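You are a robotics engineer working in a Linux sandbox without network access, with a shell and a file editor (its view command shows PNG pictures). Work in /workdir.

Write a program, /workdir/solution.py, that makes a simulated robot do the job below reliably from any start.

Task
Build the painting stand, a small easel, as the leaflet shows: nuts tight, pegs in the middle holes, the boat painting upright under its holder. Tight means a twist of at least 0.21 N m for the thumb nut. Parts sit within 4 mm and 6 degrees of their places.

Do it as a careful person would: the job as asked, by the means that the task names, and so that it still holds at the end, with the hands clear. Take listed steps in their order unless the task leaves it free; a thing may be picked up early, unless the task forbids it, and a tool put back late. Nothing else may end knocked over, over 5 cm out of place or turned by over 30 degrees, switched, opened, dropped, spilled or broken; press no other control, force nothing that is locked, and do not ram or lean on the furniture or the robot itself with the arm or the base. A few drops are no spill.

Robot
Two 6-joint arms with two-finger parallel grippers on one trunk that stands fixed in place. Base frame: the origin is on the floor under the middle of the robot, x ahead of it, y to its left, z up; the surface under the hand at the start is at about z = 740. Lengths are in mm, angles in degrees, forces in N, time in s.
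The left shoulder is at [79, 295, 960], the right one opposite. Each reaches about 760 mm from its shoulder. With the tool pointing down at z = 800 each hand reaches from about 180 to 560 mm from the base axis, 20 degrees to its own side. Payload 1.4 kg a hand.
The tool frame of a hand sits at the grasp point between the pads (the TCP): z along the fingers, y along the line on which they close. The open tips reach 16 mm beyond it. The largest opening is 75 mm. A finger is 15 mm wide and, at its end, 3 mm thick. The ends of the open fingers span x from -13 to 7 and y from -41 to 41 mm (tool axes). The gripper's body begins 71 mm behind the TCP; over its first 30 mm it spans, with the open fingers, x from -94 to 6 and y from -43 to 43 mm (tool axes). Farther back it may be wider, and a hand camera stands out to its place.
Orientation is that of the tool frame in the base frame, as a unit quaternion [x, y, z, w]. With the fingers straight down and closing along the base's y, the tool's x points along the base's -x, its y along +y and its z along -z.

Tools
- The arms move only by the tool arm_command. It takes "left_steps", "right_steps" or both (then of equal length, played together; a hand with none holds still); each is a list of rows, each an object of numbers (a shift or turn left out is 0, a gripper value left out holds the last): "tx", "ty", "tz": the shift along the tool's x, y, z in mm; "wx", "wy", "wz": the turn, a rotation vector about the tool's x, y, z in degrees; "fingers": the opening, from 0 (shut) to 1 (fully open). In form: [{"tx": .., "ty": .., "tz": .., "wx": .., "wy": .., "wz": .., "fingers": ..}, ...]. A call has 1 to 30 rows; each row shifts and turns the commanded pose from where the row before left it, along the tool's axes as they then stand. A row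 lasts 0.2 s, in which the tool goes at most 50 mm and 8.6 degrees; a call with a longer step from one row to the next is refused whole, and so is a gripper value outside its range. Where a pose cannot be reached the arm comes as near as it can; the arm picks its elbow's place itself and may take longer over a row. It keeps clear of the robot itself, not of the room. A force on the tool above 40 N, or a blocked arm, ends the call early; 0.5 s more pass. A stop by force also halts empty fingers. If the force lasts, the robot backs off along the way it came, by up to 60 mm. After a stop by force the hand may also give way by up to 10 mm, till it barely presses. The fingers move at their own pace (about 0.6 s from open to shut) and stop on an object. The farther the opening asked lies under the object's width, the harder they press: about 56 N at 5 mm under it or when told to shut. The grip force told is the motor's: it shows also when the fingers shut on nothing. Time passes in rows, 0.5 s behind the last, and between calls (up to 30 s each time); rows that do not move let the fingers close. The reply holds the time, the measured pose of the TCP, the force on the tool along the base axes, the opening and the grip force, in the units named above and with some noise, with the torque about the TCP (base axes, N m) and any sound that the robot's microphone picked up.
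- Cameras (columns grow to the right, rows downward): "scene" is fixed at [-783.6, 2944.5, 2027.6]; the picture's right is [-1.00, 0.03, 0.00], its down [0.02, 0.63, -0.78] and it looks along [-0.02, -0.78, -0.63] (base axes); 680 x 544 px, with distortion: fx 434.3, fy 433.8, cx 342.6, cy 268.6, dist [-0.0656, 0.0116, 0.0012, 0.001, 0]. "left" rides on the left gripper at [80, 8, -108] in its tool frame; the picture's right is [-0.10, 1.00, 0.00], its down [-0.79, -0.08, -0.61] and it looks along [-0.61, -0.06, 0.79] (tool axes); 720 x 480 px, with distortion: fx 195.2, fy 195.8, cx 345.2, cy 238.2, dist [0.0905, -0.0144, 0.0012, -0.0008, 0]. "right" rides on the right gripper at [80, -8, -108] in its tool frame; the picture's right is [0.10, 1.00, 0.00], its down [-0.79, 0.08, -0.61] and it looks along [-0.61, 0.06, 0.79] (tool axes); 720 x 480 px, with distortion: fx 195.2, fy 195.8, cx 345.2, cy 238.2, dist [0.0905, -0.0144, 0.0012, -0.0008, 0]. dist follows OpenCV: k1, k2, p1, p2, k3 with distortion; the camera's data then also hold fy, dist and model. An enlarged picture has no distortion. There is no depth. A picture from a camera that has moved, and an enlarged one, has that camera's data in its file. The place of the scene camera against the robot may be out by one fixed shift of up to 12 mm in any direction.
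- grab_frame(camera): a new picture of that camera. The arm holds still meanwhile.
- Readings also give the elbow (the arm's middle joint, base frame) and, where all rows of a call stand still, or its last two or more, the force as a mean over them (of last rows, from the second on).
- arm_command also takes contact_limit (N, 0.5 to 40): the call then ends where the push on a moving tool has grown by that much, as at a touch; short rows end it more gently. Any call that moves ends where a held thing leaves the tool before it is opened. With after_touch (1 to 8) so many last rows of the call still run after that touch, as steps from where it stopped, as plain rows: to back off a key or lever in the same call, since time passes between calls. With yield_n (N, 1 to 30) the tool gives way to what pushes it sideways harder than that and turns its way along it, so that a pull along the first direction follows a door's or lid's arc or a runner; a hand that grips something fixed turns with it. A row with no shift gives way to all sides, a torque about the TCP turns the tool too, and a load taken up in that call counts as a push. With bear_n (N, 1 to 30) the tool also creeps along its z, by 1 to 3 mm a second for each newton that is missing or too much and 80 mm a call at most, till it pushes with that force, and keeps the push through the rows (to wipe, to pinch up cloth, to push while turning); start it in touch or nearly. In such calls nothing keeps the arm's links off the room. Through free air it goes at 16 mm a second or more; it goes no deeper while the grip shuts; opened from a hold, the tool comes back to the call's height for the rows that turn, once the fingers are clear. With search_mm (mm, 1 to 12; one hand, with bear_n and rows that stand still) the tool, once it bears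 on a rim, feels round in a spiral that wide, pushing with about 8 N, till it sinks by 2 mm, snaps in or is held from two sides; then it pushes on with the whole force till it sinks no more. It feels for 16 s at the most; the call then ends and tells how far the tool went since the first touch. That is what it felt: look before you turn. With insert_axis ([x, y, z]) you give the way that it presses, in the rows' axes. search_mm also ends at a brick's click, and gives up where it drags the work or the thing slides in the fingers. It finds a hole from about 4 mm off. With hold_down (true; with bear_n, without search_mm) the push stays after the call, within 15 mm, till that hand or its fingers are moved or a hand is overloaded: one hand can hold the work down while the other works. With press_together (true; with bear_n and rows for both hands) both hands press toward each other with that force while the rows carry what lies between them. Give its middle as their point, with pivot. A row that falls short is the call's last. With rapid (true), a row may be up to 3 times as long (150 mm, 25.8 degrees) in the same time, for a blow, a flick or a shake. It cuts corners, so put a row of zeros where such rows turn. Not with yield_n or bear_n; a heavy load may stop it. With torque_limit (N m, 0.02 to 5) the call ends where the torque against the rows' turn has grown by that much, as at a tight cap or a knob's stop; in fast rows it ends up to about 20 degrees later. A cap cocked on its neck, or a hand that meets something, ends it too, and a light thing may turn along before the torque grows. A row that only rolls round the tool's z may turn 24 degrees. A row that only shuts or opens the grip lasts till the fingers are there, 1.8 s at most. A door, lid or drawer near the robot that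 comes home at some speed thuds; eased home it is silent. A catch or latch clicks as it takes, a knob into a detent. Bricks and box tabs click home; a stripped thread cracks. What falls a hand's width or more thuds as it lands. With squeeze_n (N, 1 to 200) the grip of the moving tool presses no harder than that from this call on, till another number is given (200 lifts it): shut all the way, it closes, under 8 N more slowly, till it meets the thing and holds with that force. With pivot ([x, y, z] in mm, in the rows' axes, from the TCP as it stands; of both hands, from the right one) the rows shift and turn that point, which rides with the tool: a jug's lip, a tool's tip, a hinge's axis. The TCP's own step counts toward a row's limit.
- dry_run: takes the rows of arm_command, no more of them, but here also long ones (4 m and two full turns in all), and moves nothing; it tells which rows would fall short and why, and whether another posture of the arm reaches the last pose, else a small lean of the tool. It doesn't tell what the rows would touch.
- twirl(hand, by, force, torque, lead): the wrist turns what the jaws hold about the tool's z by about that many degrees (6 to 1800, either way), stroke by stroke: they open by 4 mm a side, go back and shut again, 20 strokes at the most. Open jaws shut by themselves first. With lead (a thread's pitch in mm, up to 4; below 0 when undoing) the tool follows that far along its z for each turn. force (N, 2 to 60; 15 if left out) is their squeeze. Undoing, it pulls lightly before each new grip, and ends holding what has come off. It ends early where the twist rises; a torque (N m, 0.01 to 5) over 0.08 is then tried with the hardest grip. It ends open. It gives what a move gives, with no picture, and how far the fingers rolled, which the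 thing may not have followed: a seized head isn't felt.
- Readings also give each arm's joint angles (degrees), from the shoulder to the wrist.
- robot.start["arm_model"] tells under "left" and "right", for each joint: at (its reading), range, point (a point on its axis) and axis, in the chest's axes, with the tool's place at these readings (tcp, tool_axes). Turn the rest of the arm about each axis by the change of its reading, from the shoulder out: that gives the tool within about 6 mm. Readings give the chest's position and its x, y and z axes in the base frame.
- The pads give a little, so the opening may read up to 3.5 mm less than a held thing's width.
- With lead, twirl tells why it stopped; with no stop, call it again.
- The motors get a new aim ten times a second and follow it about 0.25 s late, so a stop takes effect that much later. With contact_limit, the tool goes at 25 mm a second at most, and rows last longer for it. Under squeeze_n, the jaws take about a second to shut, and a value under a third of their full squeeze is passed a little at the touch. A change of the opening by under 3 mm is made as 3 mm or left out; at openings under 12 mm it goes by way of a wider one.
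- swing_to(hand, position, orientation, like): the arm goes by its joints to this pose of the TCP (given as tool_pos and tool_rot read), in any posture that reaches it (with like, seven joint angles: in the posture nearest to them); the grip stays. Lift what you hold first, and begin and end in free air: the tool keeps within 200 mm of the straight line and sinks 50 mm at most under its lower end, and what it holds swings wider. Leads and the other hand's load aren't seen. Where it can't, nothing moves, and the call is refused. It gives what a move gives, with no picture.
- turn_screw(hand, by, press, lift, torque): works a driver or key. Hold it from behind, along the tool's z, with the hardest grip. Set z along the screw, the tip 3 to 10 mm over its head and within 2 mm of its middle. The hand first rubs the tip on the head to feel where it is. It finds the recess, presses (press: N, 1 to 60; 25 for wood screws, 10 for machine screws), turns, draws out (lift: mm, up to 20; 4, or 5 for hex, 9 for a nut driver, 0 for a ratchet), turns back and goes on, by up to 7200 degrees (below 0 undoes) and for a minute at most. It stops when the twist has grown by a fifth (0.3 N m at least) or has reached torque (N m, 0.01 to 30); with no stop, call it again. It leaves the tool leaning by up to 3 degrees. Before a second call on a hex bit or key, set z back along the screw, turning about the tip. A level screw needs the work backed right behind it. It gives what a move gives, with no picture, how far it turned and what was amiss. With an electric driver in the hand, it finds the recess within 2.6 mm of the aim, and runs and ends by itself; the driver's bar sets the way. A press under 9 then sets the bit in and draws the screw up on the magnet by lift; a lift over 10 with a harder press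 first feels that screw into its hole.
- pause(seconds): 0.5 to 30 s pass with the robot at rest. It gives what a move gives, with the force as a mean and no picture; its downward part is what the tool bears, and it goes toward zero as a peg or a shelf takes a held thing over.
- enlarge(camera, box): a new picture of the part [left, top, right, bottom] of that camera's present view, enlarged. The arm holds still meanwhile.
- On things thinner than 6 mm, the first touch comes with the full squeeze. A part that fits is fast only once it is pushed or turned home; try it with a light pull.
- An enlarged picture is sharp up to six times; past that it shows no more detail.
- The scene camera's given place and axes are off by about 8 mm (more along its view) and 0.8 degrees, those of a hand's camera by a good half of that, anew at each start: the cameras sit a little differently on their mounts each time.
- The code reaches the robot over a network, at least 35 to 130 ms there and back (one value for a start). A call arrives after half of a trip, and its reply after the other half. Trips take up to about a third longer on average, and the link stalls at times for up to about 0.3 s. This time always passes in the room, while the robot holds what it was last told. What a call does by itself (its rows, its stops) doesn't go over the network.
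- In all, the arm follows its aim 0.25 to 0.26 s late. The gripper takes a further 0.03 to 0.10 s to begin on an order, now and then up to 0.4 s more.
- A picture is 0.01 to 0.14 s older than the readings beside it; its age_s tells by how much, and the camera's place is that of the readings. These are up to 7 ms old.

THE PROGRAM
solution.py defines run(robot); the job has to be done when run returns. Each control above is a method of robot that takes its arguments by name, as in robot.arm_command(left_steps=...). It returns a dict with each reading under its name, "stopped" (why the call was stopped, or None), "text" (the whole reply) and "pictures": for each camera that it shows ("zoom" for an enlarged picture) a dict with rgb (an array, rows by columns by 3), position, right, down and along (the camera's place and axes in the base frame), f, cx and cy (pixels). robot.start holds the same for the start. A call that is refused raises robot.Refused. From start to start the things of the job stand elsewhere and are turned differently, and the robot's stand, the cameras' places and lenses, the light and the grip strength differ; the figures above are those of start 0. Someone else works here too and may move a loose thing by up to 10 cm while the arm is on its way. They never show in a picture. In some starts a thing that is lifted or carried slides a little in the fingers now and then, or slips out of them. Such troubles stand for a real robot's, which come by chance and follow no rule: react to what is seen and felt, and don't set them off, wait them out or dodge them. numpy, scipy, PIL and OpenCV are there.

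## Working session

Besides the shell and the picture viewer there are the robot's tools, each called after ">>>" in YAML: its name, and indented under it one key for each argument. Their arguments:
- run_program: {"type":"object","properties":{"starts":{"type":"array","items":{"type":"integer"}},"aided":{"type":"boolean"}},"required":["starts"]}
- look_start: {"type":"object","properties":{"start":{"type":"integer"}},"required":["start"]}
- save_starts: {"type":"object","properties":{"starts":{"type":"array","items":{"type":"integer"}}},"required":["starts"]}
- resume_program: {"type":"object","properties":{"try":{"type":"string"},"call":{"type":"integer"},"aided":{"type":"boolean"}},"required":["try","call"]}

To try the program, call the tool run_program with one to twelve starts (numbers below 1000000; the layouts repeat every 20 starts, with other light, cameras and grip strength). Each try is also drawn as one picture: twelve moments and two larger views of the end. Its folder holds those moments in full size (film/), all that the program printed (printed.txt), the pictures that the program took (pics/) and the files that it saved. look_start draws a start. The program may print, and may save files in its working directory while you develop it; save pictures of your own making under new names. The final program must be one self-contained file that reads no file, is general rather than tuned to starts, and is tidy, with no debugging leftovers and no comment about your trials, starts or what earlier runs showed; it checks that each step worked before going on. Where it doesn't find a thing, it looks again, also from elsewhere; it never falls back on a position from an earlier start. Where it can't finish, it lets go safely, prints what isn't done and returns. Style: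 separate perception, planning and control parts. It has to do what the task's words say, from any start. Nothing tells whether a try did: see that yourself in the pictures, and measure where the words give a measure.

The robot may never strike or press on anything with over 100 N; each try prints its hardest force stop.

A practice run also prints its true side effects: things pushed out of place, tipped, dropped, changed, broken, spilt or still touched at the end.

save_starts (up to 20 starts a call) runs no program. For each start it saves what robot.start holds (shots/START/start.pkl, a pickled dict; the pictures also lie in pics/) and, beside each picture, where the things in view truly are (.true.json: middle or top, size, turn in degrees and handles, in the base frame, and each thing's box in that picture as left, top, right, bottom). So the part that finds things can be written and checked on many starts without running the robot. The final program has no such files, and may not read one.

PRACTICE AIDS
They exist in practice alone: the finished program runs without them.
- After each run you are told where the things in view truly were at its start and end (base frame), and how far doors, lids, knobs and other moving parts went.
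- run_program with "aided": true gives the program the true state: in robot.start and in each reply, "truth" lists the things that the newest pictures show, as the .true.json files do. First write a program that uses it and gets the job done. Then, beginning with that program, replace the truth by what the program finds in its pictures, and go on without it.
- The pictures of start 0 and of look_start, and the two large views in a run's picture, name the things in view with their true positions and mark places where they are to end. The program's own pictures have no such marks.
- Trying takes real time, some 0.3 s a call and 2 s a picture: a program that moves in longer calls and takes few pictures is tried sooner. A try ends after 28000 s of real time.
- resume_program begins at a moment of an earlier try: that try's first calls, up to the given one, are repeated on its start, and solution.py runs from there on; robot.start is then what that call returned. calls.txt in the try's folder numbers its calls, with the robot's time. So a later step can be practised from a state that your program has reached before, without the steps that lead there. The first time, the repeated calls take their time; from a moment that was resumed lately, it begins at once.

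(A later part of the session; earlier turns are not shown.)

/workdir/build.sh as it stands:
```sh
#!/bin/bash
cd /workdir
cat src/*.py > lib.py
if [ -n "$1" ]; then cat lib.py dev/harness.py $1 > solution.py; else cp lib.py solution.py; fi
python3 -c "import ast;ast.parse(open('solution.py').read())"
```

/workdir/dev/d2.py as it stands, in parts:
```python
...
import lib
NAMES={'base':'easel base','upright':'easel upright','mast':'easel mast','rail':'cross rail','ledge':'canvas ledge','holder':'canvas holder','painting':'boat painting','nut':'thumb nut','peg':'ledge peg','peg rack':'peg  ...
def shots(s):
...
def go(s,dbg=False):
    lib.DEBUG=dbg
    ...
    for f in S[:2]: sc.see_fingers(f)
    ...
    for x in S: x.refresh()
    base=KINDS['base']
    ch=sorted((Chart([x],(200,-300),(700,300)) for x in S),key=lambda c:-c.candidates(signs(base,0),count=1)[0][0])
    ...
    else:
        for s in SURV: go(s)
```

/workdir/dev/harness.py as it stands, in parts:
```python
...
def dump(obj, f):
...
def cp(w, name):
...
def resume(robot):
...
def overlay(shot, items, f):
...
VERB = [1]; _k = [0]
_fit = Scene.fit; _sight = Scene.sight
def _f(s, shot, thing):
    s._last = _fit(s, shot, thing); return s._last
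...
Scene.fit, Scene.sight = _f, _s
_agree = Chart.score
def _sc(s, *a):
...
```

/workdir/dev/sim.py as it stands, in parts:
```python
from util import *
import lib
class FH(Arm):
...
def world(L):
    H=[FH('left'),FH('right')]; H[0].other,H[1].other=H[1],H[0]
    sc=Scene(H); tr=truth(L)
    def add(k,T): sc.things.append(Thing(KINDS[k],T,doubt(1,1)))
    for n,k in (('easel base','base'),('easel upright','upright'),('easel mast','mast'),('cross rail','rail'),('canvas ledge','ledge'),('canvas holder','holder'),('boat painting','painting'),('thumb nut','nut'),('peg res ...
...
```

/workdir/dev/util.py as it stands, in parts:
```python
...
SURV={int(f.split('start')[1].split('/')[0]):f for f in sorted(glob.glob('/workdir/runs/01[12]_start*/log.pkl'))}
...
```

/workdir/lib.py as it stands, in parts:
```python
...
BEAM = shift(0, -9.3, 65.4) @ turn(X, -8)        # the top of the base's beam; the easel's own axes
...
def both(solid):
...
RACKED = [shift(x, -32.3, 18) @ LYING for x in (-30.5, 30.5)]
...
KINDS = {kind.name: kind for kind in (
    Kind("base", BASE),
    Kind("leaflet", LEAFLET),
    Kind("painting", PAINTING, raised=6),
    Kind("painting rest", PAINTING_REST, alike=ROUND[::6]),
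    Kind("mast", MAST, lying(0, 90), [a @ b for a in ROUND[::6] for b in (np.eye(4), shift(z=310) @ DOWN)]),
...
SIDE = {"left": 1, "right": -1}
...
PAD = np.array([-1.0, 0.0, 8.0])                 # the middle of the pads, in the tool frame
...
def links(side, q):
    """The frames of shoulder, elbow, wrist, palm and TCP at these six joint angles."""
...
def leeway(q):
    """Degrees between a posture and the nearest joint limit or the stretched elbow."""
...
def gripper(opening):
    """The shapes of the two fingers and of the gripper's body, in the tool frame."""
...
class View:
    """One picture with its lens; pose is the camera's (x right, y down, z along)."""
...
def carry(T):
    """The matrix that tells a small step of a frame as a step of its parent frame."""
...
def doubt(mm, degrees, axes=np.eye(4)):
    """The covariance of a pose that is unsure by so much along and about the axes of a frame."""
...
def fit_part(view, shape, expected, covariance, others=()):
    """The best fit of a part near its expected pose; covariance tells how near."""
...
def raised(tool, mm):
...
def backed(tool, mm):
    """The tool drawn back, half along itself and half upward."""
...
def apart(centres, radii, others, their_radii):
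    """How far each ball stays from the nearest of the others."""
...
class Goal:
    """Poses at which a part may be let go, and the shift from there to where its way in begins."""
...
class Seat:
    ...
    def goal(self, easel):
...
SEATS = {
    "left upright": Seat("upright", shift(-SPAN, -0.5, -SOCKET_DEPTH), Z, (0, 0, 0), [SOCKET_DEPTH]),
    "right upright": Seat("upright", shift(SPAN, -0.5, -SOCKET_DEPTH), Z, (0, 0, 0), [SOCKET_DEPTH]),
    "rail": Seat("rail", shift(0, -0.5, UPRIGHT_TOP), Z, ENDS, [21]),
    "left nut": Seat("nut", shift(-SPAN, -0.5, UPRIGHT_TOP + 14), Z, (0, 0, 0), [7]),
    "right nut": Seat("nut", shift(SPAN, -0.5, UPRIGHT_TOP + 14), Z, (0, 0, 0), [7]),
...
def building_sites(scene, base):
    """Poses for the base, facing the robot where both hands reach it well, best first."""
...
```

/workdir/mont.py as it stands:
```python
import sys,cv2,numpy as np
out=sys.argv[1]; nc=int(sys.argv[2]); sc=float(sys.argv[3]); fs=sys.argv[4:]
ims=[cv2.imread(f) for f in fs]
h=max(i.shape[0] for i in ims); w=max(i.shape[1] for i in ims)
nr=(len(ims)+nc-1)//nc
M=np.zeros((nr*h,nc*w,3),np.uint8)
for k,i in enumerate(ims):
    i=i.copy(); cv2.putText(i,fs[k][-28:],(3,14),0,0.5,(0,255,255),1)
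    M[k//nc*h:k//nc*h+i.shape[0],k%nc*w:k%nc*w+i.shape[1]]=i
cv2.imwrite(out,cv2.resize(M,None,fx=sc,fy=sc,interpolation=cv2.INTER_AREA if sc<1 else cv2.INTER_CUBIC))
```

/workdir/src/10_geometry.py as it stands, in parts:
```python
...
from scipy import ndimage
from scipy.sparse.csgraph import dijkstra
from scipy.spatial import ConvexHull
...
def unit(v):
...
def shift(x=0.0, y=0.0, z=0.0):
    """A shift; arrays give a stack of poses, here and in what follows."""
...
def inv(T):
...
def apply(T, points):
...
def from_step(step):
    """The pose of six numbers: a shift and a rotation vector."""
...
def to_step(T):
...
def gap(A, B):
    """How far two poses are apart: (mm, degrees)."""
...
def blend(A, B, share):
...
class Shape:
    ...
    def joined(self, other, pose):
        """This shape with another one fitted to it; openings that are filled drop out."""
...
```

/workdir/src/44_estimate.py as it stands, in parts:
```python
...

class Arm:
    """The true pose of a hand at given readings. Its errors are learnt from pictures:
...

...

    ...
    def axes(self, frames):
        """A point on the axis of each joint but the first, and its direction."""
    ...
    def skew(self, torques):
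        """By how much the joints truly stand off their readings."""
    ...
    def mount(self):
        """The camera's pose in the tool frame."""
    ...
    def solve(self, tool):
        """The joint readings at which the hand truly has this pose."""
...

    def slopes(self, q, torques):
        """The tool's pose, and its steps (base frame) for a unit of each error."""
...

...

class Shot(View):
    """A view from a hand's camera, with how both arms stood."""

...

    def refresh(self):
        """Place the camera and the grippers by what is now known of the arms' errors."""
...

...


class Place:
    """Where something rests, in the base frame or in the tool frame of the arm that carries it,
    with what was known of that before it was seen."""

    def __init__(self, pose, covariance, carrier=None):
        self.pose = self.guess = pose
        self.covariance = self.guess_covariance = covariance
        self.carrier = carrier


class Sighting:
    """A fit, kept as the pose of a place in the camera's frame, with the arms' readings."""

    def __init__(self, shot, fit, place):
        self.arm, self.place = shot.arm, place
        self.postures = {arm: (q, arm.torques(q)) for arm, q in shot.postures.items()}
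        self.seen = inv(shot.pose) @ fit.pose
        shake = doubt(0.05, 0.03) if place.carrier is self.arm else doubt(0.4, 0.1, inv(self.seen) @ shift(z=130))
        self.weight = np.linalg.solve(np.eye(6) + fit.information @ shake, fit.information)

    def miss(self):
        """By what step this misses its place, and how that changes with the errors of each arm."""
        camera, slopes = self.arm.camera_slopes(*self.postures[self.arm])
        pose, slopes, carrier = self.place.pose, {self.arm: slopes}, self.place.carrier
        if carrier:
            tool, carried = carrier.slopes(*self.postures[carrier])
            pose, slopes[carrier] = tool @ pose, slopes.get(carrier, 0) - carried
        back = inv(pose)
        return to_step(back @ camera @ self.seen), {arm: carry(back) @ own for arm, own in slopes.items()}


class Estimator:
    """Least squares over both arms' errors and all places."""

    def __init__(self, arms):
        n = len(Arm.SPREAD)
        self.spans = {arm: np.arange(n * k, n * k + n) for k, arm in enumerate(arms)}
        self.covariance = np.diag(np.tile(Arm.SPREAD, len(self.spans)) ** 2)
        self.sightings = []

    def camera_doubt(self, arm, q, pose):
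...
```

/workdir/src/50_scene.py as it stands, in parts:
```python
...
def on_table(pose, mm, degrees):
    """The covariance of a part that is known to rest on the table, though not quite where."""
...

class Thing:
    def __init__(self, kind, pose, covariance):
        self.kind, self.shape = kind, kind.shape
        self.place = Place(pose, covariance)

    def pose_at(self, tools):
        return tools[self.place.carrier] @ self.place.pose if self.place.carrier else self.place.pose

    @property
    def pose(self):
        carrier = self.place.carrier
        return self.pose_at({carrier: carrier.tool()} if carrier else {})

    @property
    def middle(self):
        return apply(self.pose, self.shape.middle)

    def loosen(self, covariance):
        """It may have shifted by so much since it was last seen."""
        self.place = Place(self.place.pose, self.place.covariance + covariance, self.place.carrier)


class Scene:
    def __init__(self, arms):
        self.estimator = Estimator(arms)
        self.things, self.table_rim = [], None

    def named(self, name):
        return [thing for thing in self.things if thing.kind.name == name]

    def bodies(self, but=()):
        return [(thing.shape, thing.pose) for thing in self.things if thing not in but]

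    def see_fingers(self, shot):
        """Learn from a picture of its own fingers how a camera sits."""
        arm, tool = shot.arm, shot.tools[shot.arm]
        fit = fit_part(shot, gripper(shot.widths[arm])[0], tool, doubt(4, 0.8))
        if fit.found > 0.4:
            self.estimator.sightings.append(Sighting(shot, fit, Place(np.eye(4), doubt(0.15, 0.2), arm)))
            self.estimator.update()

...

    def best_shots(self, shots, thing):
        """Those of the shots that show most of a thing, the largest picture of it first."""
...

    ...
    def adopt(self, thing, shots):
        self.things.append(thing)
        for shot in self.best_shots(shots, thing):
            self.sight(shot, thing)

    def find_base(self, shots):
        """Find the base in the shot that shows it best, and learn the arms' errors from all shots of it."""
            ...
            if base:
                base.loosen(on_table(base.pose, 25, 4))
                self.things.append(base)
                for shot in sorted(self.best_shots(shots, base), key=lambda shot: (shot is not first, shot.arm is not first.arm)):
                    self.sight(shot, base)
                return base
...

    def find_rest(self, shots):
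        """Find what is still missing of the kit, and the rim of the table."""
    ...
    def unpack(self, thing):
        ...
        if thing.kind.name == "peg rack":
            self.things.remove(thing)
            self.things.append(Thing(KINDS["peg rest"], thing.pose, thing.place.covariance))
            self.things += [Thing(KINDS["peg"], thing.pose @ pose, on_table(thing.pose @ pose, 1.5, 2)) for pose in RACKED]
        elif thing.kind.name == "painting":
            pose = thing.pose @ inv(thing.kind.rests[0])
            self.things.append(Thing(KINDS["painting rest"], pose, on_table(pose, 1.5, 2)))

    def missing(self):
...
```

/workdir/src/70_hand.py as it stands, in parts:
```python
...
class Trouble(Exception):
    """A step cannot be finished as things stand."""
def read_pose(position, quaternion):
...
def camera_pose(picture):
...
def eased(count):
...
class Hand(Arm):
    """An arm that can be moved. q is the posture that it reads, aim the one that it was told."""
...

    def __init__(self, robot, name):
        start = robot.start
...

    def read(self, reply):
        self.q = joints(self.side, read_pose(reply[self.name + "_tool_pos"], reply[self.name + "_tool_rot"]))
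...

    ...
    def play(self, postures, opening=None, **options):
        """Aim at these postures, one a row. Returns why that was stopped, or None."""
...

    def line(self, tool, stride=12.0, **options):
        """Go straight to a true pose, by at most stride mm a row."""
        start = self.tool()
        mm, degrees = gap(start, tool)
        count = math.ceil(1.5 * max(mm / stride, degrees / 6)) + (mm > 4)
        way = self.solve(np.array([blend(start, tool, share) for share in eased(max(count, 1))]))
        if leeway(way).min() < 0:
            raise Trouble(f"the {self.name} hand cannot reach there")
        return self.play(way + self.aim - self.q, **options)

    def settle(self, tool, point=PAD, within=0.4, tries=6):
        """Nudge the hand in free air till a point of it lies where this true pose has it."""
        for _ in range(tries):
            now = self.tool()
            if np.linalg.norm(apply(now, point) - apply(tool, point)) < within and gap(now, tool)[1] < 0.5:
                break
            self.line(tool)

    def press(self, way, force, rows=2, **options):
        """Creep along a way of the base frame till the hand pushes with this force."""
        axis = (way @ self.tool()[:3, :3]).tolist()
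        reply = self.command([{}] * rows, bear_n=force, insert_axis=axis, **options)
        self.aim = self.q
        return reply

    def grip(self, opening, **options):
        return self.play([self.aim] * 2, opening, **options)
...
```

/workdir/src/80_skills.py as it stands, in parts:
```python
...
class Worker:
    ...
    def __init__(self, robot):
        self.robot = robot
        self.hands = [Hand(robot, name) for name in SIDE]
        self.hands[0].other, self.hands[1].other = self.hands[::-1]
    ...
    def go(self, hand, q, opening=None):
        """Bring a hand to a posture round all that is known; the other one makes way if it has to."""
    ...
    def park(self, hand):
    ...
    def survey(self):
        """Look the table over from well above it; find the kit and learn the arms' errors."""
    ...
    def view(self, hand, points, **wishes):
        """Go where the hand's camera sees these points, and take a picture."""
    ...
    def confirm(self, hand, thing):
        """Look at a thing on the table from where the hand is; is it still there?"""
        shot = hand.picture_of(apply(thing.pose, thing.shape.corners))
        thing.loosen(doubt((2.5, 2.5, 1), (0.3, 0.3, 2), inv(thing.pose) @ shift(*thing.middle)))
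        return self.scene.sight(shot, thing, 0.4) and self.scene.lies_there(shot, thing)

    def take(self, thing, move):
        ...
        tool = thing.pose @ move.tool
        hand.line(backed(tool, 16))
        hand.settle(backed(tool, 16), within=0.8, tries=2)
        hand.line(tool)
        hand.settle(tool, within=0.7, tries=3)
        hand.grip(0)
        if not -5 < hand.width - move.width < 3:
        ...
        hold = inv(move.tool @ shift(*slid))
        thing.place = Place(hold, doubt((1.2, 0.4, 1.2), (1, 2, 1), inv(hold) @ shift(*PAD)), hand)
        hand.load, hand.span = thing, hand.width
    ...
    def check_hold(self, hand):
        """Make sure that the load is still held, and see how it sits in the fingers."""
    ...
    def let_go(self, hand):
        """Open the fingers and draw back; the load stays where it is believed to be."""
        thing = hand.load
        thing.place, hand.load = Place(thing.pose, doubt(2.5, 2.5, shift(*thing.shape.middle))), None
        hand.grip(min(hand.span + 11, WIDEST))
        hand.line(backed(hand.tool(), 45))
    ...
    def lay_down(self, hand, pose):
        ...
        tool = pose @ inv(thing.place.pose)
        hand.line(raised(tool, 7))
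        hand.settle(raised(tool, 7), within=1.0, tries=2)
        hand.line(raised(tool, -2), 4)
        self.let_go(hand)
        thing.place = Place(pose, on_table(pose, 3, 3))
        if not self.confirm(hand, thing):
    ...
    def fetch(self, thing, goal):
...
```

```bash
cd /workdir && python3 - <<'E'
s=open('/workdir/src/44_estimate.py').read()
s=s[:s.index('class Place:')]+'''class Place:
    """Where something is: in the base frame, or in the tool frame of the arm that carries it."""

    def __init__(self, pose, covariance, carrier=None):
        self.pose, self.first_covariance, self.carrier = pose, covariance, carrier

    def pose_in(self, shot):
        return shot.tools[self.carrier] @ self.pose if self.carrier else self.pose


class Estimator:
    """A Kalman filter over both arms' errors and the places that it tracks."""

    def __init__(self, arms):
        self.arms, self.places = list(arms), []
        self.spread = np.tile(Arm.SPREAD, len(arms))
        self.covariance = np.diag(self.spread ** 2)

    def span(self, item):
        n = len(Arm.SPREAD)
        if item in self.arms:
            return np.arange(n) + n * self.arms.index(item)
        return np.arange(6) + len(self.spread) + 6 * self.places.index(item)

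    def track(self, place):
        self.places.append(place)
        self.covariance = block_diag(self.covariance, place.first_covariance)

    def forget(self, place):
        self.covariance = np.delete(np.delete(self.covariance, self.span(place), 0), self.span(place), 1)
        self.places.remove(place)

    def loosen(self, item, covariance):
        self.covariance[np.ix_(self.span(item), self.span(item))] += covariance

    def slopes(self, shot, place):
        """How a place seems to step in a shot for a step of each unknown, and of the camera alone."""
        back = carry(inv(place.pose_in(shot)))
        slopes = np.zeros((6, len(self.covariance)))
        slopes[:, self.span(shot.arm)] = -back @ shot.arm.camera_slopes(shot.postures[shot.arm])
        if place.carrier:
            slopes[:, self.span(place.carrier)] += back @ place.carrier.slopes(shot.postures[place.carrier])
        if place in self.places:
            slopes[:, self.span(place)] = np.eye(6)
        return slopes, back @ carry(shot.tools[shot.arm]) * (place.carrier is not shot.arm)

    def expected(self, shot, place):
        """The covariance of where a shot will show a place."""
        slopes, shaken = self.slopes(shot, place)
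        return slopes @ self.covariance @ slopes.T + 4 * shaken @ SHAKE @ shaken.T + place.first_covariance * (place not in self.places)

    def update(self, shot, fits):
        """Take in what one shot shows of some places; fits is {place: Fit}."""
        for arm in self.arms:
            self.loosen(arm, np.diag(0.01 * Arm.SPREAD) ** 2)
        seen = {place: inv(shot.pose) @ fit.pose for place, fit in fits.items()}
        information = block_diag(*(fit.information for fit in fits.values()))
        rough = block_diag(*(doubt(0.15, 0.1, inv(fit.pose) @ shot.pose @ shift(z=200)) for fit in fits.values()))
        unity, moved = np.eye(len(rough)), np.zeros(len(self.covariance))
        for _ in range(2):
            slopes, shaken = (np.vstack(part) for part in zip(*(self.slopes(shot, place) for place in fits)))
            miss = np.concatenate([to_step(inv(place.pose_in(shot)) @ shot.pose @ seen[place]) for place in fits]) + slopes @ moved
            noise, due = rough + shaken @ SHAKE @ shaken.T, slopes @ self.covariance @ slopes.T
            surprise = miss @ np.linalg.solve(unity + information @ (due + noise), information) @ miss
            damping = 1 + surprise / (15 * len(fits))
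            gain = self.covariance @ slopes.T @ np.linalg.solve(damping * unity + information @ (due + damping * noise), information)
            self.move(gain @ miss - moved)
            moved = gain @ miss
            shot.refresh()
        self.covariance -= gain @ slopes @ self.covariance
        self.covariance = (self.covariance + self.covariance.T) / 2
        return surprise

    def move(self, step):
        for arm in self.arms:
            arm.errors = arm.errors + step[self.span(arm)]
        for place in self.places:
            place.pose = place.pose @ from_step(step[self.span(place)])
'''
a=s.index('    def slopes(self, q, torques):'); b=s.index('class Shot')
s=s[:a]+'''    def slopes(self, q):
        """The tool's steps (base frame) for a unit of each error."""
        stand, torques = self.stand(), self.torques(q)
        points, ways = self.axes(links(self.side, q + self.skew(torques)))
        points, ways = np.vstack([self.root[:3, 3], points]), np.vstack([-self.side * Z, ways])
        screws = carry(stand) @ np.c_[np.radians(np.cross(points, ways)), ways].T
        return np.hstack([screws, carry(stand @ self.root)[:, :5], screws[:, 1:] * torques, np.zeros((6, 6))])

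    def camera_slopes(self, q):
        return np.hstack([self.slopes(q)[:, :16], carry(self.tool(q) @ self.mount())])


'''+s[b:]
s=s.replace('''class Arm:''','''SHAKE = doubt(0.5, 0.15)                         # how far a hand is off in ways that are not learnt


class Arm:''')
open('/workdir/src/44_estimate.py','w').write(s)
s=open('/workdir/src/10_geometry.py').read()
s=s.replace("from scipy.sparse","from scipy.linalg import block_diag\nfrom scipy.sparse")
open('/workdir/src/10_geometry.py','w').write(s)

s=open('/workdir/src/50_scene.py').read()
a=s.index('class Thing:'); b=s.index('    def best_shots')
s=s[:a]+'''class Thing:
    def __init__(self, kind, pose, covariance):
        self.kind, self.shape = kind, kind.shape
        self.place = Place(pose, covariance)

    @property
    def pose(self):
        return self.place.carrier.tool() @ self.place.pose if self.place.carrier else self.place.pose

    @property
    def middle(self):
        return apply(self.pose, self.shape.middle)

    @property
    def corners(self):
        return apply(self.pose, self.shape.corners)


class Scene:
    def __init__(self, arms):
        self.estimator = Estimator(arms)
        self.things, self.table_rim = [], None

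    def named(self, name):
        return [thing for thing in self.things if thing.kind.name == name]

    def bodies(self, but=()):
        return [(thing.shape, thing.pose) for thing in self.things if thing not in but]

    def add(self, thing):
        self.things.append(thing)
        self.estimator.track(thing.place)

    def remove(self, thing):
        self.things.remove(thing)
        self.estimator.forget(thing.place)

    def put(self, thing, pose, covariance, carrier=None):
        self.estimator.forget(thing.place)
        thing.place = Place(pose, covariance, carrier)
        self.estimator.track(thing.place)

    def loosen(self, thing, covariance):
        """It may have shifted by so much since it was last seen."""
        self.estimator.loosen(thing.place, covariance)

    def see_fingers(self, shot):
        """Learn from a picture of its own fingers how a camera sits."""
        fit = fit_part(shot, gripper(shot.widths[shot.arm])[0], shot.tools[shot.arm], doubt(4, 0.8))
        if fit.found > 0.4:
            self.estimator.update(shot, {Place(np.eye(4), doubt(0, 0), shot.arm): fit})

    def fit(self, shot, thing):
        shot.refresh()
        covariance = self.estimator.expected(shot, thing.place) + doubt(0.5, 0.3, shift(*thing.shape.middle))
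        others = [(other.shape, other.place.pose_in(shot)) for other in self.things if other is not thing]
        return fit_part(shot, thing.shape, thing.place.pose_in(shot), covariance, shot.grippers + others)

    def sight(self, shot, *things, least=0.4):
        """Correct the places of things by a picture. Returns whether it shows them all about where due."""
        fits = {}
        for thing in things:
            fit = self.fit(shot, thing)
            if fit.found >= least and fit.count >= 12:
                fits[thing.place] = fit
        if fits:
            self.estimator.update(shot, fits)
        return len(fits) == len(things)

'''+s[b:]
s=s.replace('''        self.things.append(thing)
        for shot in self.best_shots(shots, thing):
            self.sight(shot, thing)''','''        self.add(thing)
        for shot in self.best_shots(shots, thing):
            self.sight(shot, thing, least=0.5)''')
s=s.replace('''                base.loosen(on_table(base.pose, 25, 4))
                self.things.append(base)
''','''                self.add(base)
                self.loosen(base, on_table(base.pose, 25, 4))
''').replace("self.sight(shot, base)","self.sight(shot, base, least=0.5)")
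s=s.replace('''            self.things.remove(thing)
            self.things.append(Thing(KINDS["peg rest"], thing.pose, thing.place.covariance))
            self.things += [Thing(KINDS["peg"], thing.pose @ pose, on_table(thing.pose @ pose, 1.5, 2)) for pose in RACKED]
        elif thing.kind.name == "painting":
            pose = thing.pose @ inv(thing.kind.rests[0])
            self.things.append(Thing(KINDS["painting rest"], pose, on_table(pose, 1.5, 2)))
''','''            self.remove(thing)
            parts = [("peg rest", thing.pose), *(("peg", thing.pose @ pose) for pose in RACKED)]
        else:
            parts = [("painting rest", thing.pose @ inv(thing.kind.rests[0]))] * (thing.kind.name == "painting")
        for name, pose in parts:
            self.add(Thing(KINDS[name], pose, on_table(pose, 1.5, 2)))
''')
open('/workdir/src/50_scene.py','w').write(s)

s=open('/workdir/src/70_hand.py').read()
a=s.index('    def __init__(self, robot, name)'); b=s.index('    def read(self')
s=s[:a]+'''    def __init__(self, robot, name, at_rest):
        picture = robot.grab_frame(camera=name)["pictures"][name]
        tool = read_pose(at_rest[name + "_tool_pos"], at_rest[name + "_tool_rot"])
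        super().__init__(SIDE[name], inv(tool) @ camera_pose(picture))
        self.robot, self.name, self.lens = robot, name, View(picture, None)
        self.other = self.load = None
        self.read(at_rest)
        self.aim, self.opening, self.span = self.q, self.width, 0.0

'''+s[b:]
a=s.index('    def line(self'); b=s.index('    def press(')
s=s[:a]+'''    def line(self, tool, stride=12.0, **options):
        """Go straight to a true pose, by at most stride mm a row."""
        start = self.tool()
        mm, degrees = gap(start, tool)
        count = math.ceil(1.5 * max(mm / stride, degrees / 6)) + (mm > 4)
        way = self.solve(np.array([blend(start, tool, share) for share in eased(max(count, 1))]))
        if leeway(way).min() < 0:
            raise Trouble(f"the {self.name} hand cannot reach there")
        return self.play(way + self.aim - self.q, **options)

    def miss(self, tool, points, way=np.zeros(3)):
        """How far these points of the tool are off from where a true pose has them, across a way."""
        off = apply(self.tool(), points) - apply(tool, points)
        return np.linalg.norm(off - np.outer(off @ way, way), axis=1).max()

    def glide(self, tool, points, way, stages, within=0.6, tries=6):
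        """Come up to a true pose against a way, stopping at these distances from it, so that friction
        stays on one side of the joints; then nudge the hand till these points of it are in line."""
        for out in stages:
            self.line(shift(*way * out) @ tool)
        for _ in range(tries):
            if self.miss(tool, points, way) < within:
                break
            self.line(blend(self.tool(), shift(*way * stages[-1]) @ tool, 0.7))

'''+s[b:]
open('/workdir/src/70_hand.py','w').write(s)

s=open('/workdir/src/80_skills.py').read()
s=s.replace("self.hands = [Hand(robot, name) for name in SIDE]","at_rest = robot.pause(seconds=1.0)\n        self.hands = [Hand(robot, name, at_rest) for name in SIDE]")
s=s.replace("apply(thing.pose, thing.shape.corners)","thing.corners").replace("thing.loosen(","self.scene.loosen(thing, ").replace(", thing, 0.4)",", thing)")
s=s.replace('''        hand.line(backed(tool, 16))
        hand.settle(backed(tool, 16), within=0.8, tries=2)
        hand.line(tool)
        hand.settle(tool, within=0.7, tries=3)
''','''        hand.glide(tool, [PAD], unit(Z - tool[:3, 2]), (18, 5, 0), within=1.0, tries=2)
''')
s=s.replace("thing.place = Place(hold, doubt(","self.scene.put(thing, hold, doubt(")
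s=s.replace('''        thing.place, hand.load = Place(thing.pose, doubt(2.5, 2.5, shift(*thing.shape.middle))), None
''','''        self.scene.put(thing, thing.pose, doubt(2.5, 2.5, shift(*thing.shape.middle)))
        hand.load = None
''')
s=s.replace('''        hand.line(raised(tool, 7))
        hand.settle(raised(tool, 7), within=1.0, tries=2)
''','''        hand.glide(tool, [PAD], Z, (15, 6), tries=0)
''').replace("thing.place = Place(pose, on_table(pose, 3, 3))","self.scene.put(thing, pose, on_table(pose, 3, 3))")
open('/workdir/src/80_skills.py','w').write(s)

s=open('/workdir/dev/harness.py').read()
a=s.index('_fit = Scene.fit'); b=s.index('_agree =')
s=s[:a]+'''_fit = Scene.fit; _sight = Scene.sight; _upd = Estimator.update; LOG = []
def _f(s, shot, thing):
    f = _fit(s, shot, thing); _fs.append((thing, thing.place.pose_in(shot), f)); return f
_fs = []; _sur = [0]
def _u(e, shot, fits):
    _sur[0] = _upd(e, shot, fits); return _sur[0]
def _s(s, shot, *things, **k):
    _fs.clear(); _sur[0] = -1; shot.refresh(); cam = shot.pose; ok = _sight(s, shot, *things, **k)
    if VERB[0]:
        _k[0] += 1; o = f"  s{_k[0]} {shot.arm.name[0]}"; items = []
        for thing, before, f in _fs:
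            d = to_step(inv(before @ shift(*thing.shape.middle)) @ f.pose @ shift(*thing.shape.middle))
            o += f" {thing.kind.name}{'*' if thing.place.carrier else ''} {f.found:.2f}/{f.count} {d}"
            items.append((thing.shape, shot.pose @ inv(cam) @ f.pose, shot.grippers + [(o.shape, o.place.pose_in(shot)) for o in s.things if o is not thing]))
        print(o, f'x{_sur[0]:.0f}', '' if ok else 'NO'); overlay(shot, items, f's{_k[0]}.jpg')
    return ok
Scene.fit, Scene.sight, Estimator.update = _f, _s, _u
'''+s[b:]
open('/workdir/dev/harness.py','w').write(s)
s=open('/workdir/dev/d2.py').read()
a=s.index("    base=KINDS['base']"); b=s.index("    tr=truth")
s=s[:a]+"    sc.find_base(S); sc.find_rest(S)\n"+s[b:]
s=s.replace("'peg rack':'peg rest'","'peg rest':'peg rest'").replace("for s in SURV: go(s)","for s in list(SURV)[int(os.environ.get('K',0))::2]: go(s)").replace("import lib","import lib,os")
open('/workdir/dev/d2.py','w').write(s)
s=open('/workdir/dev/sim.py').read()
s=s.replace("sc.things.append(Thing(KINDS[k],T,doubt(1,1)))","sc.add(Thing(KINDS[k],T,doubt(1,1)))")
open('/workdir/dev/sim.py','w').write(s)
E
cat > src/85_build.py <<'E'


# =============================================================================
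# Control: fitting the parts to the easel
# =============================================================================

class Builder(Worker):
    @property
    def easel(self):
        return self.scene.named("base")[0]

    def watch(self, hand, seat, out, views):
        """Let the free hand see the held part and the easel together, where they are to meet.
        Returns how many of the views, each from another side, showed both."""
        easel, thing, ways, seen = self.easel, hand.load, [], 0
        spots = apply(easel.pose @ seat.out(out), seat.tips)
        near = [apply(body.pose, body.shape.skin) for body in (easel, thing)]
        near = [points[apart(points, 0, spots, 0) < 70] for points in near]
        points = np.vstack([points[::len(points) // 25 + 1] for points in near])
        self.scene.loosen(thing, doubt(0.7, 0.2, inv(thing.pose) @ shift(*spots.mean(0))))
        while seen < views and len(ways) < views + 2:
            shot = self.view(hand.other, points, toward=easel.pose[:3, :3] @ (0, -1, 0.9),
                             distance=max(200.0, np.ptp(seat.tips[:, 0])), unlike=ways)
            if shot is None:
                break
            ways.append(unit(shot.pose[:3, 3] - spots.mean(0)))
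            seen += self.scene.sight(shot, easel, thing)
        return seen

    def bring(self, seat, thing):
        """Fetch a part and hold it before its seat. Returns the hand and the part's pose when home."""
        move = self.fetch(thing, seat.goal(self.easel.pose))
        hand, home = move.hand, inv(self.easel.pose) @ move.pose
        self.go(hand, hand.solve(self.tool_at(hand, seat.out(seat.travel) @ home)))
        self.check_hold(hand)
        return hand, home

    def tool_at(self, hand, pose):
        """The tool's pose that has the load at this pose on the easel."""
        return self.easel.pose @ pose @ inv(hand.load.place.pose)

    def line_up(self, hand, seat, home, stages):
        tool = self.tool_at(hand, home)
        hand.glide(tool, apply(inv(tool) @ self.easel.pose, seat.tips), self.easel.pose[:3, :3] @ seat.way, stages)

    def offset(self, hand, seat, home):
        """Where the held part's tip is from home, in the axes of the beam."""
        tip = seat.tips.mean(0)
        return (apply(inv(self.easel.pose) @ hand.load.pose @ inv(home), tip) - tip) @ BEAM[:3, :3]
E
cat > dev/t6.py <<'E'
def run(robot):
    R,w,name=resume(robot)
    if w is None:
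        w=Builder(R); w.survey()
        base=w.easel
        m=w.fetch(base,Goal(building_sites(w.scene,base)[0])); w.lay_down(m.hand,m.pose); cp(w,'base')
    for nm in ('left upright','right upright'):
        seat=SEATS[nm]; d=seat.depths[0]
        hand,home=w.bring(seat,w.scene.named('upright')[0]); off=lambda:print(R.n,w.offset(hand,seat,home),hand.force)
        w.scene.loosen(w.easel,on_table(w.easel.pose,1.5,.7))
        w.line_up(hand,seat,home,(d+10,)); off()
        w.watch(hand,seat,d+5,2); off()
        w.line_up(hand,seat,home,(d+6,d+3)); off()
        for out in (d-8,d-20,-1):
            hand.line(shift(*w.easel.pose[:3,:3]@seat.way*(out-w.offset(hand,seat,home)[2]))@hand.tool(),4); off()
        w.check_hold(hand); off()
        t=w.let_go(hand); w.park(hand)
        shot=w.view(hand.other,t.corners,toward=w.easel.pose[:3,:3]@(0,-1,.7),distance=260)
        w.scene.sight(shot,w.easel,t); print('result',to_step(inv(w.easel.pose@seat.pose)@t.pose))
        w.scene.remove(t); w.easel.shape=w.easel.shape.joined(t.shape,seat.pose)
        cp(w,nm)
E
./build.sh dev/t6.py; export OMP_NUM_THREADS=1; K=0 python3 dev/d2.py > v/o1 & K=1 python3 dev/d2.py > v/o2; wait; cat v/o1 v/o2
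```

```text
20 17  base 0/-0 upri 3/-0 upri 2/-0 mast 2/0 rail 3/-0 ledg 3/-0 hold 0/0 pain 2/-0 nut 1/-6 nut 2/1 peg  1/-0
22 17  base 0/-1 upri 4/-0 upri 5/-0 mast 6/-1 rail 5/-0 ledg 6/-0 hold 2/-0 pain 5/-1 nut 2/1 nut 4/14 peg  2/-0 leaf 5/-0
25 16  base 0/-0 upri 0/-0 upri 0/-0 mast 2/-1 rail 1/-0 ledg 1/-0 hold 2/-0 pain 4/-0 nut 2/14 peg  0/0
28 15  base 0/-1 upri 3/-0 upri 2/-1 mast MISSING; rail 2/-0 ledg 3/-1 hold 2/-0 pain 3/0 nut 1/-1 nut 1/2 peg  1/-0 leaf 4/-0
30 16  base 0/0 upri 0/0 upri 1/-0 mast 1/-0 rail 0/-0 ledg 0/-0 hold 1/-1 pain 2/0 nut 1/-11 nut 1/-9 peg  1/-0
34 16  base 0/0 upri 2/0 upri 2/-0 mast 1/-0 rail 1/-0 ledg 2/0 hold 2/-0 pain 3/1 nut 4/6 nut 5/-10 peg  1/1
37 15  base 0/0 upri 4/1 upri 4/1 mast 4/1 rail 4/0 ledg 4/0 holder MISSING; pain 1/1 nut 3/10 nut 3/5 peg  3/1 leaf 4/1
21 15  base 0/0 upri 1/0 upri 2/0 mast 1/0 rail 2/0 ledg 2/-0 hold 1/0 pain 0/0 nut 2/3 nut 1/-9 peg  3/-0 leaf 3/0
24 17  base 0/1 upri 2/0 upri 2/0 mast 2/-0 rail 1/0 ledg 1/-0 hold 3/-0 pain 3/0 nut 1/11 nut 3/5 peg  1/1 leaf 3/-1
27 15  base 0/2 upri 11/2 upri 12/1 mast 12/1 rail 9/2 ledg 10/1 hold 9/1 pain 7/2 nut 7/-4 nut 10/-13 peg  7/2
29 16  base 0/0 upri 3/-0 upri 3/0 mast 2/0 rail 3/-0 ledg 2/1 hold 3/1 pain 1/0 nut 1/-7 nut 1/-2 peg  3/0
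33 16  base 0/0 upri 2/-0 upri 2/0 mast 2/0 rail 1/-0 ledg 1/1 hold 1/-0 pain 1/-0 nut 1/5 nut 1/9 peg  3/0
35 16  base 0/0 upri 1/-0 upri 2/1 mast 1/0 rail 1/0 ledg 1/0 hold 1/0 pain 2/-0 nut 1/11 nut 1/-8 peg  1/-0
```

>>> run_program:
  starts: [4]

```text
start 4: the program ran to its end; ended at 233 s after 125 calls; force stops 0; side effects: none; picture: runs/018_start4/film.png
truly, at the start (base frame, mm): easel base middle [406.0, 44.0, 775.0], turned 98.0 degrees; easel upright middle [278.0, 350.0, 749.0], turned 1.0 degrees; ledge peg middle [298.0, -162.0, 758.0], turned -87.0 degrees; easel upright middle [323.0, 343.0, 749.0], turned 2.0 degrees; ledge peg middle [301.0, -223.0, 758.0], turned -87.0 degrees; easel mast middle [204.0, 387.0, 746.0], turned 3.0 degrees; cross rail middle [375.0, 340.0, 747.0], turned -92.0 degrees; canvas ledge middle [460.0, 343.0, 755.0], turned -93.0 degrees; canvas holder middle [256.0, -371.0, 751.0], turned 89.0 degrees; boat painting middle [498.0, -240.0, 836.0], turned -101.0 degrees; thumb nut middle [218.0, 152.0, 747.0], turned -11.0 degrees; thumb nut middle [401.0, -287.0, 747.0], turned -65.0 degrees; peg rest middle [295.0, -192.0, 749.0], turned -87.0 degrees; slotted rest middle [498.0, -240.0, 755.0], turned -101.0 degrees; leaflet middle [690.0, 331.0, 873.0], turned -81.0 degrees
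truly, at the end (base frame, mm): easel base middle [412.0, 23.0, 775.0], turned -100.0 degrees; easel upright middle [406.0, -71.0, 902.0], turned 81.0 degrees; ledge peg middle [298.0, -162.0, 758.0], turned -87.0 degrees; easel upright middle [428.0, 122.0, 871.0], turned 80.0 degrees; ledge peg middle [301.0, -223.0, 758.0], turned -87.0 degrees; easel mast middle [204.0, 387.0, 746.0], turned 3.0 degrees; cross rail middle [375.0, 340.0, 747.0], turned -92.0 degrees; canvas ledge middle [460.0, 343.0, 755.0], turned -93.0 degrees; canvas holder middle [256.0, -371.0, 751.0], turned 89.0 degrees; boat painting middle [498.0, -240.0, 836.0], turned -101.0 degrees; thumb nut middle [218.0, 152.0, 747.0], turned -11.0 degrees; thumb nut middle [401.0, -287.0, 747.0], turned -65.0 degrees; peg rest middle [295.0, -192.0, 749.0], turned -87.0 degrees; slotted rest middle [498.0, -240.0, 755.0], turned -101.0 degrees
take base left m=11.6 last=True at [418.5  16.1 791.3] z=[ 1.1  1.9 -9.8] w=40.4
  s1 l base 0.69/647 [ 0.6  1.4  2.3  0.  -0.4  0. ] x3 
  s2 l base* 0.66/527 [-0.   0.2  0.2  0.4 -0.1 -0.1] x0 
  width 39.8
  s3 l base* 0.66/525 [-0.1  0.1 -0.   0.   0.1 -0.1] x0 
  s4 l base 0.68/615 [-2.   0.2 -0.8  0.1  0.3  0.4] x1 
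  colours 0.57
CP base call=47 t=80
take upright left m=11.2 last=True at [323.5 283.1 759.1] z=[-0.1  1.7 -9.8] w=24.0
  s5 l upright 0.80/180 [ 2.7 -0.7 -1.3 -0.2 -0.1  0.1] x1 
  s6 l upright* 0.67/145 [-0.3  0.2  0.2  0.3  0.  -0.3] x0 
  width 23.3
  s7 l upright* 0.57/147 [ 0.2  1.1  0.3 -0.   0.2 -0.2] x1 
65 [-0.4 -0.3 49.8] [-0.6  0.2  0.1]
  s8 r base 0.69/383 [-2.4  1.7  1.   0.1  0.5  0.2] upright* 0.52/205 [-3.7  2.3  1.9 -0.4 -0.2  0.7] x4 
  s9 r base 0.45/333 [-0.2  1.2  1.9  0.4 -0.1 -0.1] upright* 0.64/199 [-1.   2.1  1.2 -0.  -0.4  0.9] x14 
69 [-1.8  0.8 49.4] [ 0.6  0.8 -0.1]
71 [ 0.4 -0.2 44.4] [1.  0.4 0.2]
72 [-0.6  3.  36.8] [-1.2  0.4  3.5]
73 [ 1.5 14.1 34. ] [-1.3  1.3  4.7]
74 [ 2.4 17.2  4.3] [-3.5  2.8  6.8]
  s10 l upright* 0.59/136 [ 0.4 -7.6 -0.6 -5.7  0.6 -0.1] x7 
75 [ 1.4 -1.6  2.8] [-3.5  2.8  6.8]
  s11 r base 0.68/351 [-0.2 -0.   0.8 -0.2 -0.3 -0.3] upright 0.58/163 [-0.6  6.2 -2.9 -1.3  0.4 -0.2] x12 
result [ 0.1  0.9 -0.4 -2.   0.2  0.5]
CP left upright call=81 t=142
take upright left m=11.7 last=True at [276.1 317.3 759. ] z=[  0.   0. -10.] w=24.0
  s12 l upright 0.81/206 [ 1.6 -0.5 -0.3 -0.1  0.   0. ] x0 
  s13 l upright* 0.69/153 [-0.1 -0.6  0.3  0.3 -0.1 -0.2] x0 
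  width 23.3
  s14 l upright* 0.58/153 [-0.1  0.6 -1.8  0.1  0.2 -0.2] x1 
101 [-0.1 -0.1 48.5] [ 0.8 -2.4 -2.2]
  s15 r base 0.53/429 [-0.4 -0.5 -0.7  0.1 -0.1  0.1] upright* 0.61/210 [-0.1 -0.3 -1.  -0.6 -0.5  1.3] x4 
  s16 r base 0.68/361 [ 0.9 -0.6 -1.4 -0.  -0.4 -0.1] upright* 0.20/232 [ 1.1 -1.6 -1.2 -0.3 -0.1 -0.7] x2 NO
  s17 r base 0.41/535 [-2.1 -1.1 -2.3  0.2 -0.7 -0.1] upright* 0.60/93 [-1.2 -2.6 -1.4  0.5 -0.1  0.2] x18 
109 [ 1.1 -2.  48.6] [ 0.1 -0.3 -1.7]
114 [-0.3 -0.1 41.2] [-1.6  2.4 -0.6]
115 [-0.3  1.2 37.3] [-0.7  2.5  1.7]
116 [ 2.3  6.4 36.9] [-2.2  1.7  6.4]
117 [ 6.1 23.  35.3] [-2.5  5.4 12.4]
  s18 l upright* 0.69/157 [ -1.   -5.5   0.5 -10.1   1.5  -0.5] x22 
118 [ 4.6 -1.9 34.2] [-2.5  5.4 12.4]
  s19 r base 0.57/481 [ 2.6 -0.1  1.1 -0.2  0.2 -0.2] upright 0.56/218 [-1.7  4.6 -2.2 -0.6  0.5 -2.6] x23 
result [-0.3  1.7 31.2 -3.5 -4.   0.8]
CP right upright call=125 t=233
```

```bash
cd /workdir && python3 mont.py v/a.png 3 0.72 runs/018_start4/s{8,9,15,16,17,19}.jpg
```

```text
(no output)
```

View /workdir/v/a.png

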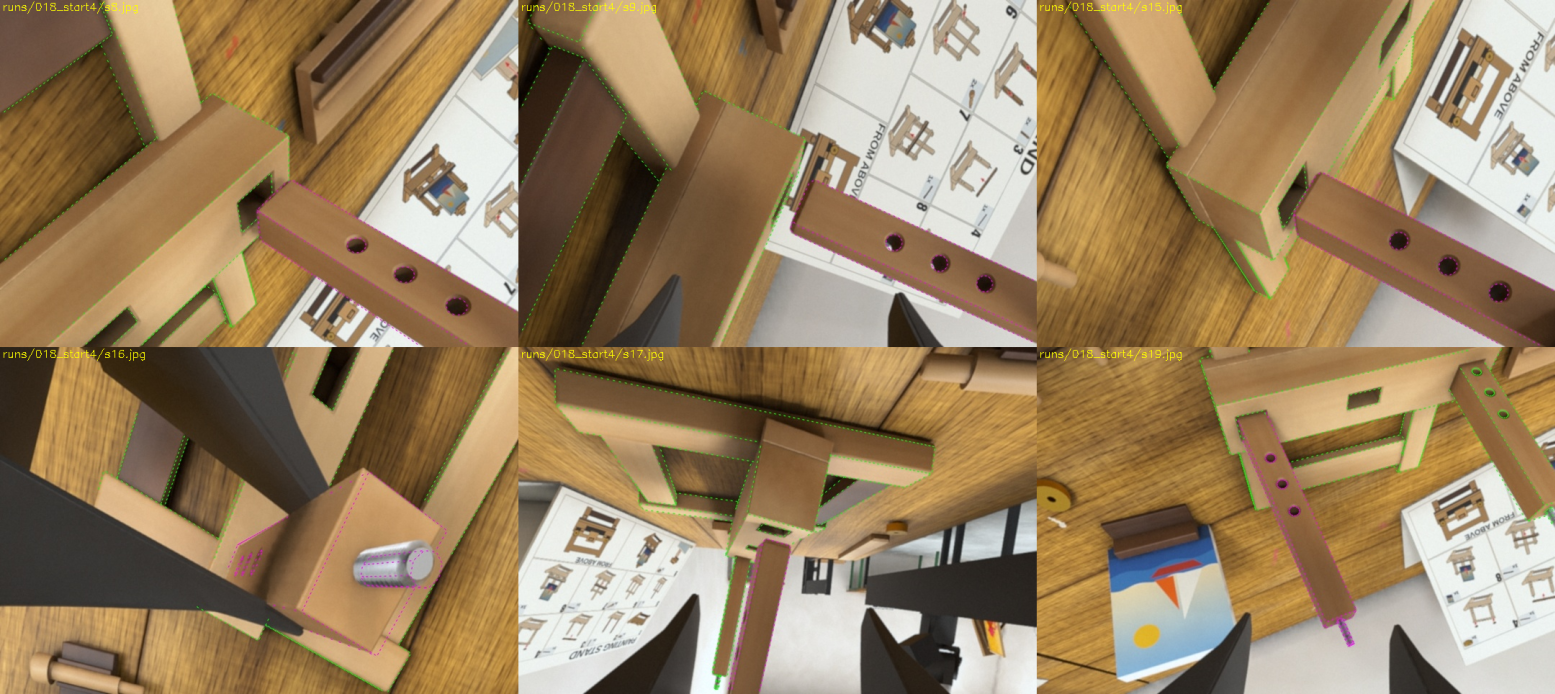

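```bash
cd /workdir && cat > dev/t6.py <<'E'
def run(robot):
    R,w,name=resume(robot)
    seat=SEATS['right upright']; d=seat.depths[0]
    if name=='left upright':
        hand,home=w.bring(seat,w.scene.named('upright')[0])
        w.scene.loosen(w.easel,on_table(w.easel.pose,1.5,.7))
        w.line_up(hand,seat,home,(d+10,))
        w.watch(hand,seat,d+5,2)
        w.line_up(hand,seat,home,(d+6,d+3)); w.home=home; cp(w,'hover')
    hand=w.hands[0]; home=w.home; L=[]
    def off():
        print(w.offset(hand,seat,home),to_step(inv(w.easel.pose@home)@hand.load.pose)[3:],hand.force,hand.aim-hand.q); L.append((hand.q,hand.aim,hand.force,hand.torque))
    for k in range(24):
        out=w.offset(hand,seat,home)[2]
        hand.line(w.tool_at(hand,seat.out(out-3)@home)); off()
        if np.linalg.norm(hand.force)>28: break
    pickle.dump(L,open('push.pkl','wb'))
    w.check_hold(hand); off()
E
./build.sh dev/t6.py
```

```text
(no output)
```

>>> resume_program:
  try: "runs/018_start4"
  call: 81

```text
start 4: the program ran to its end; ended at 226 s after 54 calls; force stops 0; side effects: easel post0 is still touched; picture: runs/019_start4/film.png
truly, at the start (base frame, mm): easel base middle [406.0, 44.0, 775.0], turned 98.0 degrees; easel upright middle [278.0, 350.0, 749.0], turned 1.0 degrees; ledge peg middle [298.0, -162.0, 758.0], turned -87.0 degrees; easel upright middle [323.0, 343.0, 749.0], turned 2.0 degrees; ledge peg middle [301.0, -223.0, 758.0], turned -87.0 degrees; easel mast middle [204.0, 387.0, 746.0], turned 3.0 degrees; cross rail middle [375.0, 340.0, 747.0], turned -92.0 degrees; canvas ledge middle [460.0, 343.0, 755.0], turned -93.0 degrees; canvas holder middle [256.0, -371.0, 751.0], turned 89.0 degrees; boat painting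 middle [498.0, -240.0, 836.0], turned -101.0 degrees; thumb nut middle [218.0, 152.0, 747.0], turned -11.0 degrees; thumb nut middle [401.0, -287.0, 747.0], turned -65.0 degrees; peg rest middle [295.0, -192.0, 749.0], turned -87.0 degrees; slotted rest middle [498.0, -240.0, 755.0], turned -101.0 degrees; leaflet middle [690.0, 331.0, 873.0], turned -81.0 degrees
truly, at the end (base frame, mm): easel base middle [412.0, 23.0, 775.0], turned -100.0 degrees; easel upright middle [394.0, -75.0, 872.0], turned 80.0 degrees; ledge peg middle [298.0, -162.0, 758.0], turned -87.0 degrees; easel upright middle [428.0, 122.0, 871.0], turned 80.0 degrees; ledge peg middle [301.0, -223.0, 758.0], turned -87.0 degrees; easel mast middle [204.0, 387.0, 746.0], turned 3.0 degrees; cross rail middle [375.0, 340.0, 747.0], turned -92.0 degrees; canvas ledge middle [460.0, 343.0, 755.0], turned -93.0 degrees; canvas holder middle [256.0, -371.0, 751.0], turned 89.0 degrees; boat painting middle [498.0, -240.0, 836.0], turned -101.0 degrees; thumb nut middle [218.0, 152.0, 747.0], turned -11.0 degrees; thumb nut middle [401.0, -287.0, 747.0], turned -65.0 degrees; peg rest middle [295.0, -192.0, 749.0], turned -87.0 degrees; slotted rest middle [498.0, -240.0, 755.0], turned -101.0 degrees
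t* 0.62/206 [-0.3  0.5 -0.6 -0.5 -0.5  1.2] x3 
  s5 r base 0.66/363 [ 0.8 -1.2 -1.2 -0.1 -0.3 -0.1] upright* 0.22/246 [ 0.8 -1.8 -1.2 -0.4 -0.1 -0.7] x2 NO
  s6 r base 0.34/551 [-2.7 -0.  -2.1 -0.1 -0.6  0.1] upright* 0.60/121 [-2.3 -1.4 -0.9  0.5 -0.  -0.4] x8 NO
  s7 r base 0.54/434 [ 0.7  0.8  0.1  0.   0.1 -0. ] upright* 0.62/203 [ 0.7  0.9  0.3 -0.5 -0.2  0.3] x4 
CP hover call=110 t=208
[ 0.  -0.4 40.4] [ 0.  -0.2 -0.1] [-0.9  1.8  0.4] [ 0.2  0.6 -0.4  0.3  0.   0.2]
[-0.7  1.  37.4] [0.2 0.3 0.3] [-1.4  2.8  1.7] [ 0.1  0.3 -0.1  0.5 -0.3  0.6]
[-0.5  1.4 37.2] [ 0.2 -0.   0.3] [ 2.1 -4.6  0.8] [ 0.2  0.4  0.2  0.3 -0.6  0.9]
[ 0.7  0.2 34.2] [-0.  -0.3  0.1] [ 0.   0.6 -2. ] [ 0.3  0.5  0.2  0.3 -0.6  0.5]
[ 0.4 -0.1 33.1] [-0.  -0.3  0.2] [ 0.8 -1.2  2.2] [ 0.3  0.7  0.4 -0.3 -0.7  0.2]
[ 0.3  0.8 32.4] [ 0.3 -0.2 -0.1] [ 1.  -2.2  2. ] [ 0.4  1.   0.2  0.2 -0.6  0.4]
[ 0.2  0.4 30.1] [ 0.3 -0.1  0. ] [-0.6  2.1  1.6] [ 0.3  0.9  0.1  0.9 -0.7  0.7]
[ 0.   0.7 27.2] [0.1 0.  0.1] [-2.5  4.3  4.4] [ 0.3  0.7  0.2  1.1 -0.8  0.9]
[ 0.7  0.2 25.2] [-0.  -0.1 -0.1] [-0.4 -0.9  1. ] [ 0.3  0.9  0.3  0.9 -0.6  0.8]
[ 0.2  0.1 22.2] [ 0.2 -0.1  0.3] [-0.1  0.3  2.2] [ 0.2  0.7  0.4  1.  -1.1  0.8]
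[ 0.4  0.2 20.3] [-0.  -0.2  0.1] [-0.8  0.3  1.2] [ 0.2  0.8  0.6  0.7 -1.2  0.6]
[ 0.1  0.9 13.6] [-0.1 -0.2 -0.2] [ 4.7 -7.6 -2.6] [ 0.4  0.3  0.3  1.5 -0.7  0.4]
[ 0.2 -0.4 12.5] [-0.2 -0.2 -0.1] [0.3 2.6 2. ] [ 0.5  0.8  0.4  0.7 -0.5  0.1]
[ 0.6 -0.2 12.2] [ 0.  -0.2  0. ] [-0.4  2.2  3.7] [ 0.6  1.2  0.5  0.1 -0.5 -0.2]
[ 0.4  1.1 11.5] [0.5 0.1 0. ] [-0.5 -0.6  7.5] [ 0.4  1.2  0.6  0.9 -0.8  0.6]
[ 1.5  0.9 10.8] [ 0.3 -0.3  0.1] [ 1.3 -0.8  1.8] [ 0.4  1.2  0.8  1.2 -1.   0.7]
[0.7 0.6 4.9] [-0.  0. -0.] [ 1.6 -0.3  1.5] [ 0.3  0.6  0.9  1.8 -0.9  0.7]
[1.  0.6 2. ] [ 0.  -0.1 -0.1] [ 1.8 -0.9  1.4] [ 0.4  0.5  1.   1.7 -0.8  0.6]
[0.8 0.7 1.2] [ 0.2 -0.4 -0.2] [ 3.  -3.3  0.7] [ 0.5  0.8  0.9  2.  -0.6  0.6]
[0.9 0.6 0.5] [ 0.2 -0.5 -0.1] [2.  0.4 2.3] [ 0.6  1.1  0.8  2.2 -0.5  0.5]
[ 0.9  0.3 -0.1] [ 0.4 -0.4  0.3] [0.7 1.1 4.3] [ 0.5  1.2  0.8  2.6 -1.   0.4]
[ 1.2  0.2 -0.4] [ 0.4 -0.3  0.1] [-0.4  1.9  4.8] [ 0.3  1.4  0.8  2.9 -1.3  0.6]
[ 1.   0.6 -0.6] [ 0.4 -0.3 -0.1] [-0.1  0.9  4.5] [ 0.3  1.6  0.7  3.4 -1.3  0.8]
[ 1.3  1.4 -0.9] [ 0.5 -0.3  0.1] [-1.   3.   9.8] [ 0.2  1.6  0.8  4.2 -1.5  1.2]
  s8 l upright* 0.55/147 [-0.1 -0.3 -0.  -0.7  0.1 -0.2] x0 
[ 0.8 -1.6 -1. ] [-0.2 -0.   0. ] [-1.   3.   9.8] [ 0.1  1.8  0.6  4.1 -1.7  1.2]
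```

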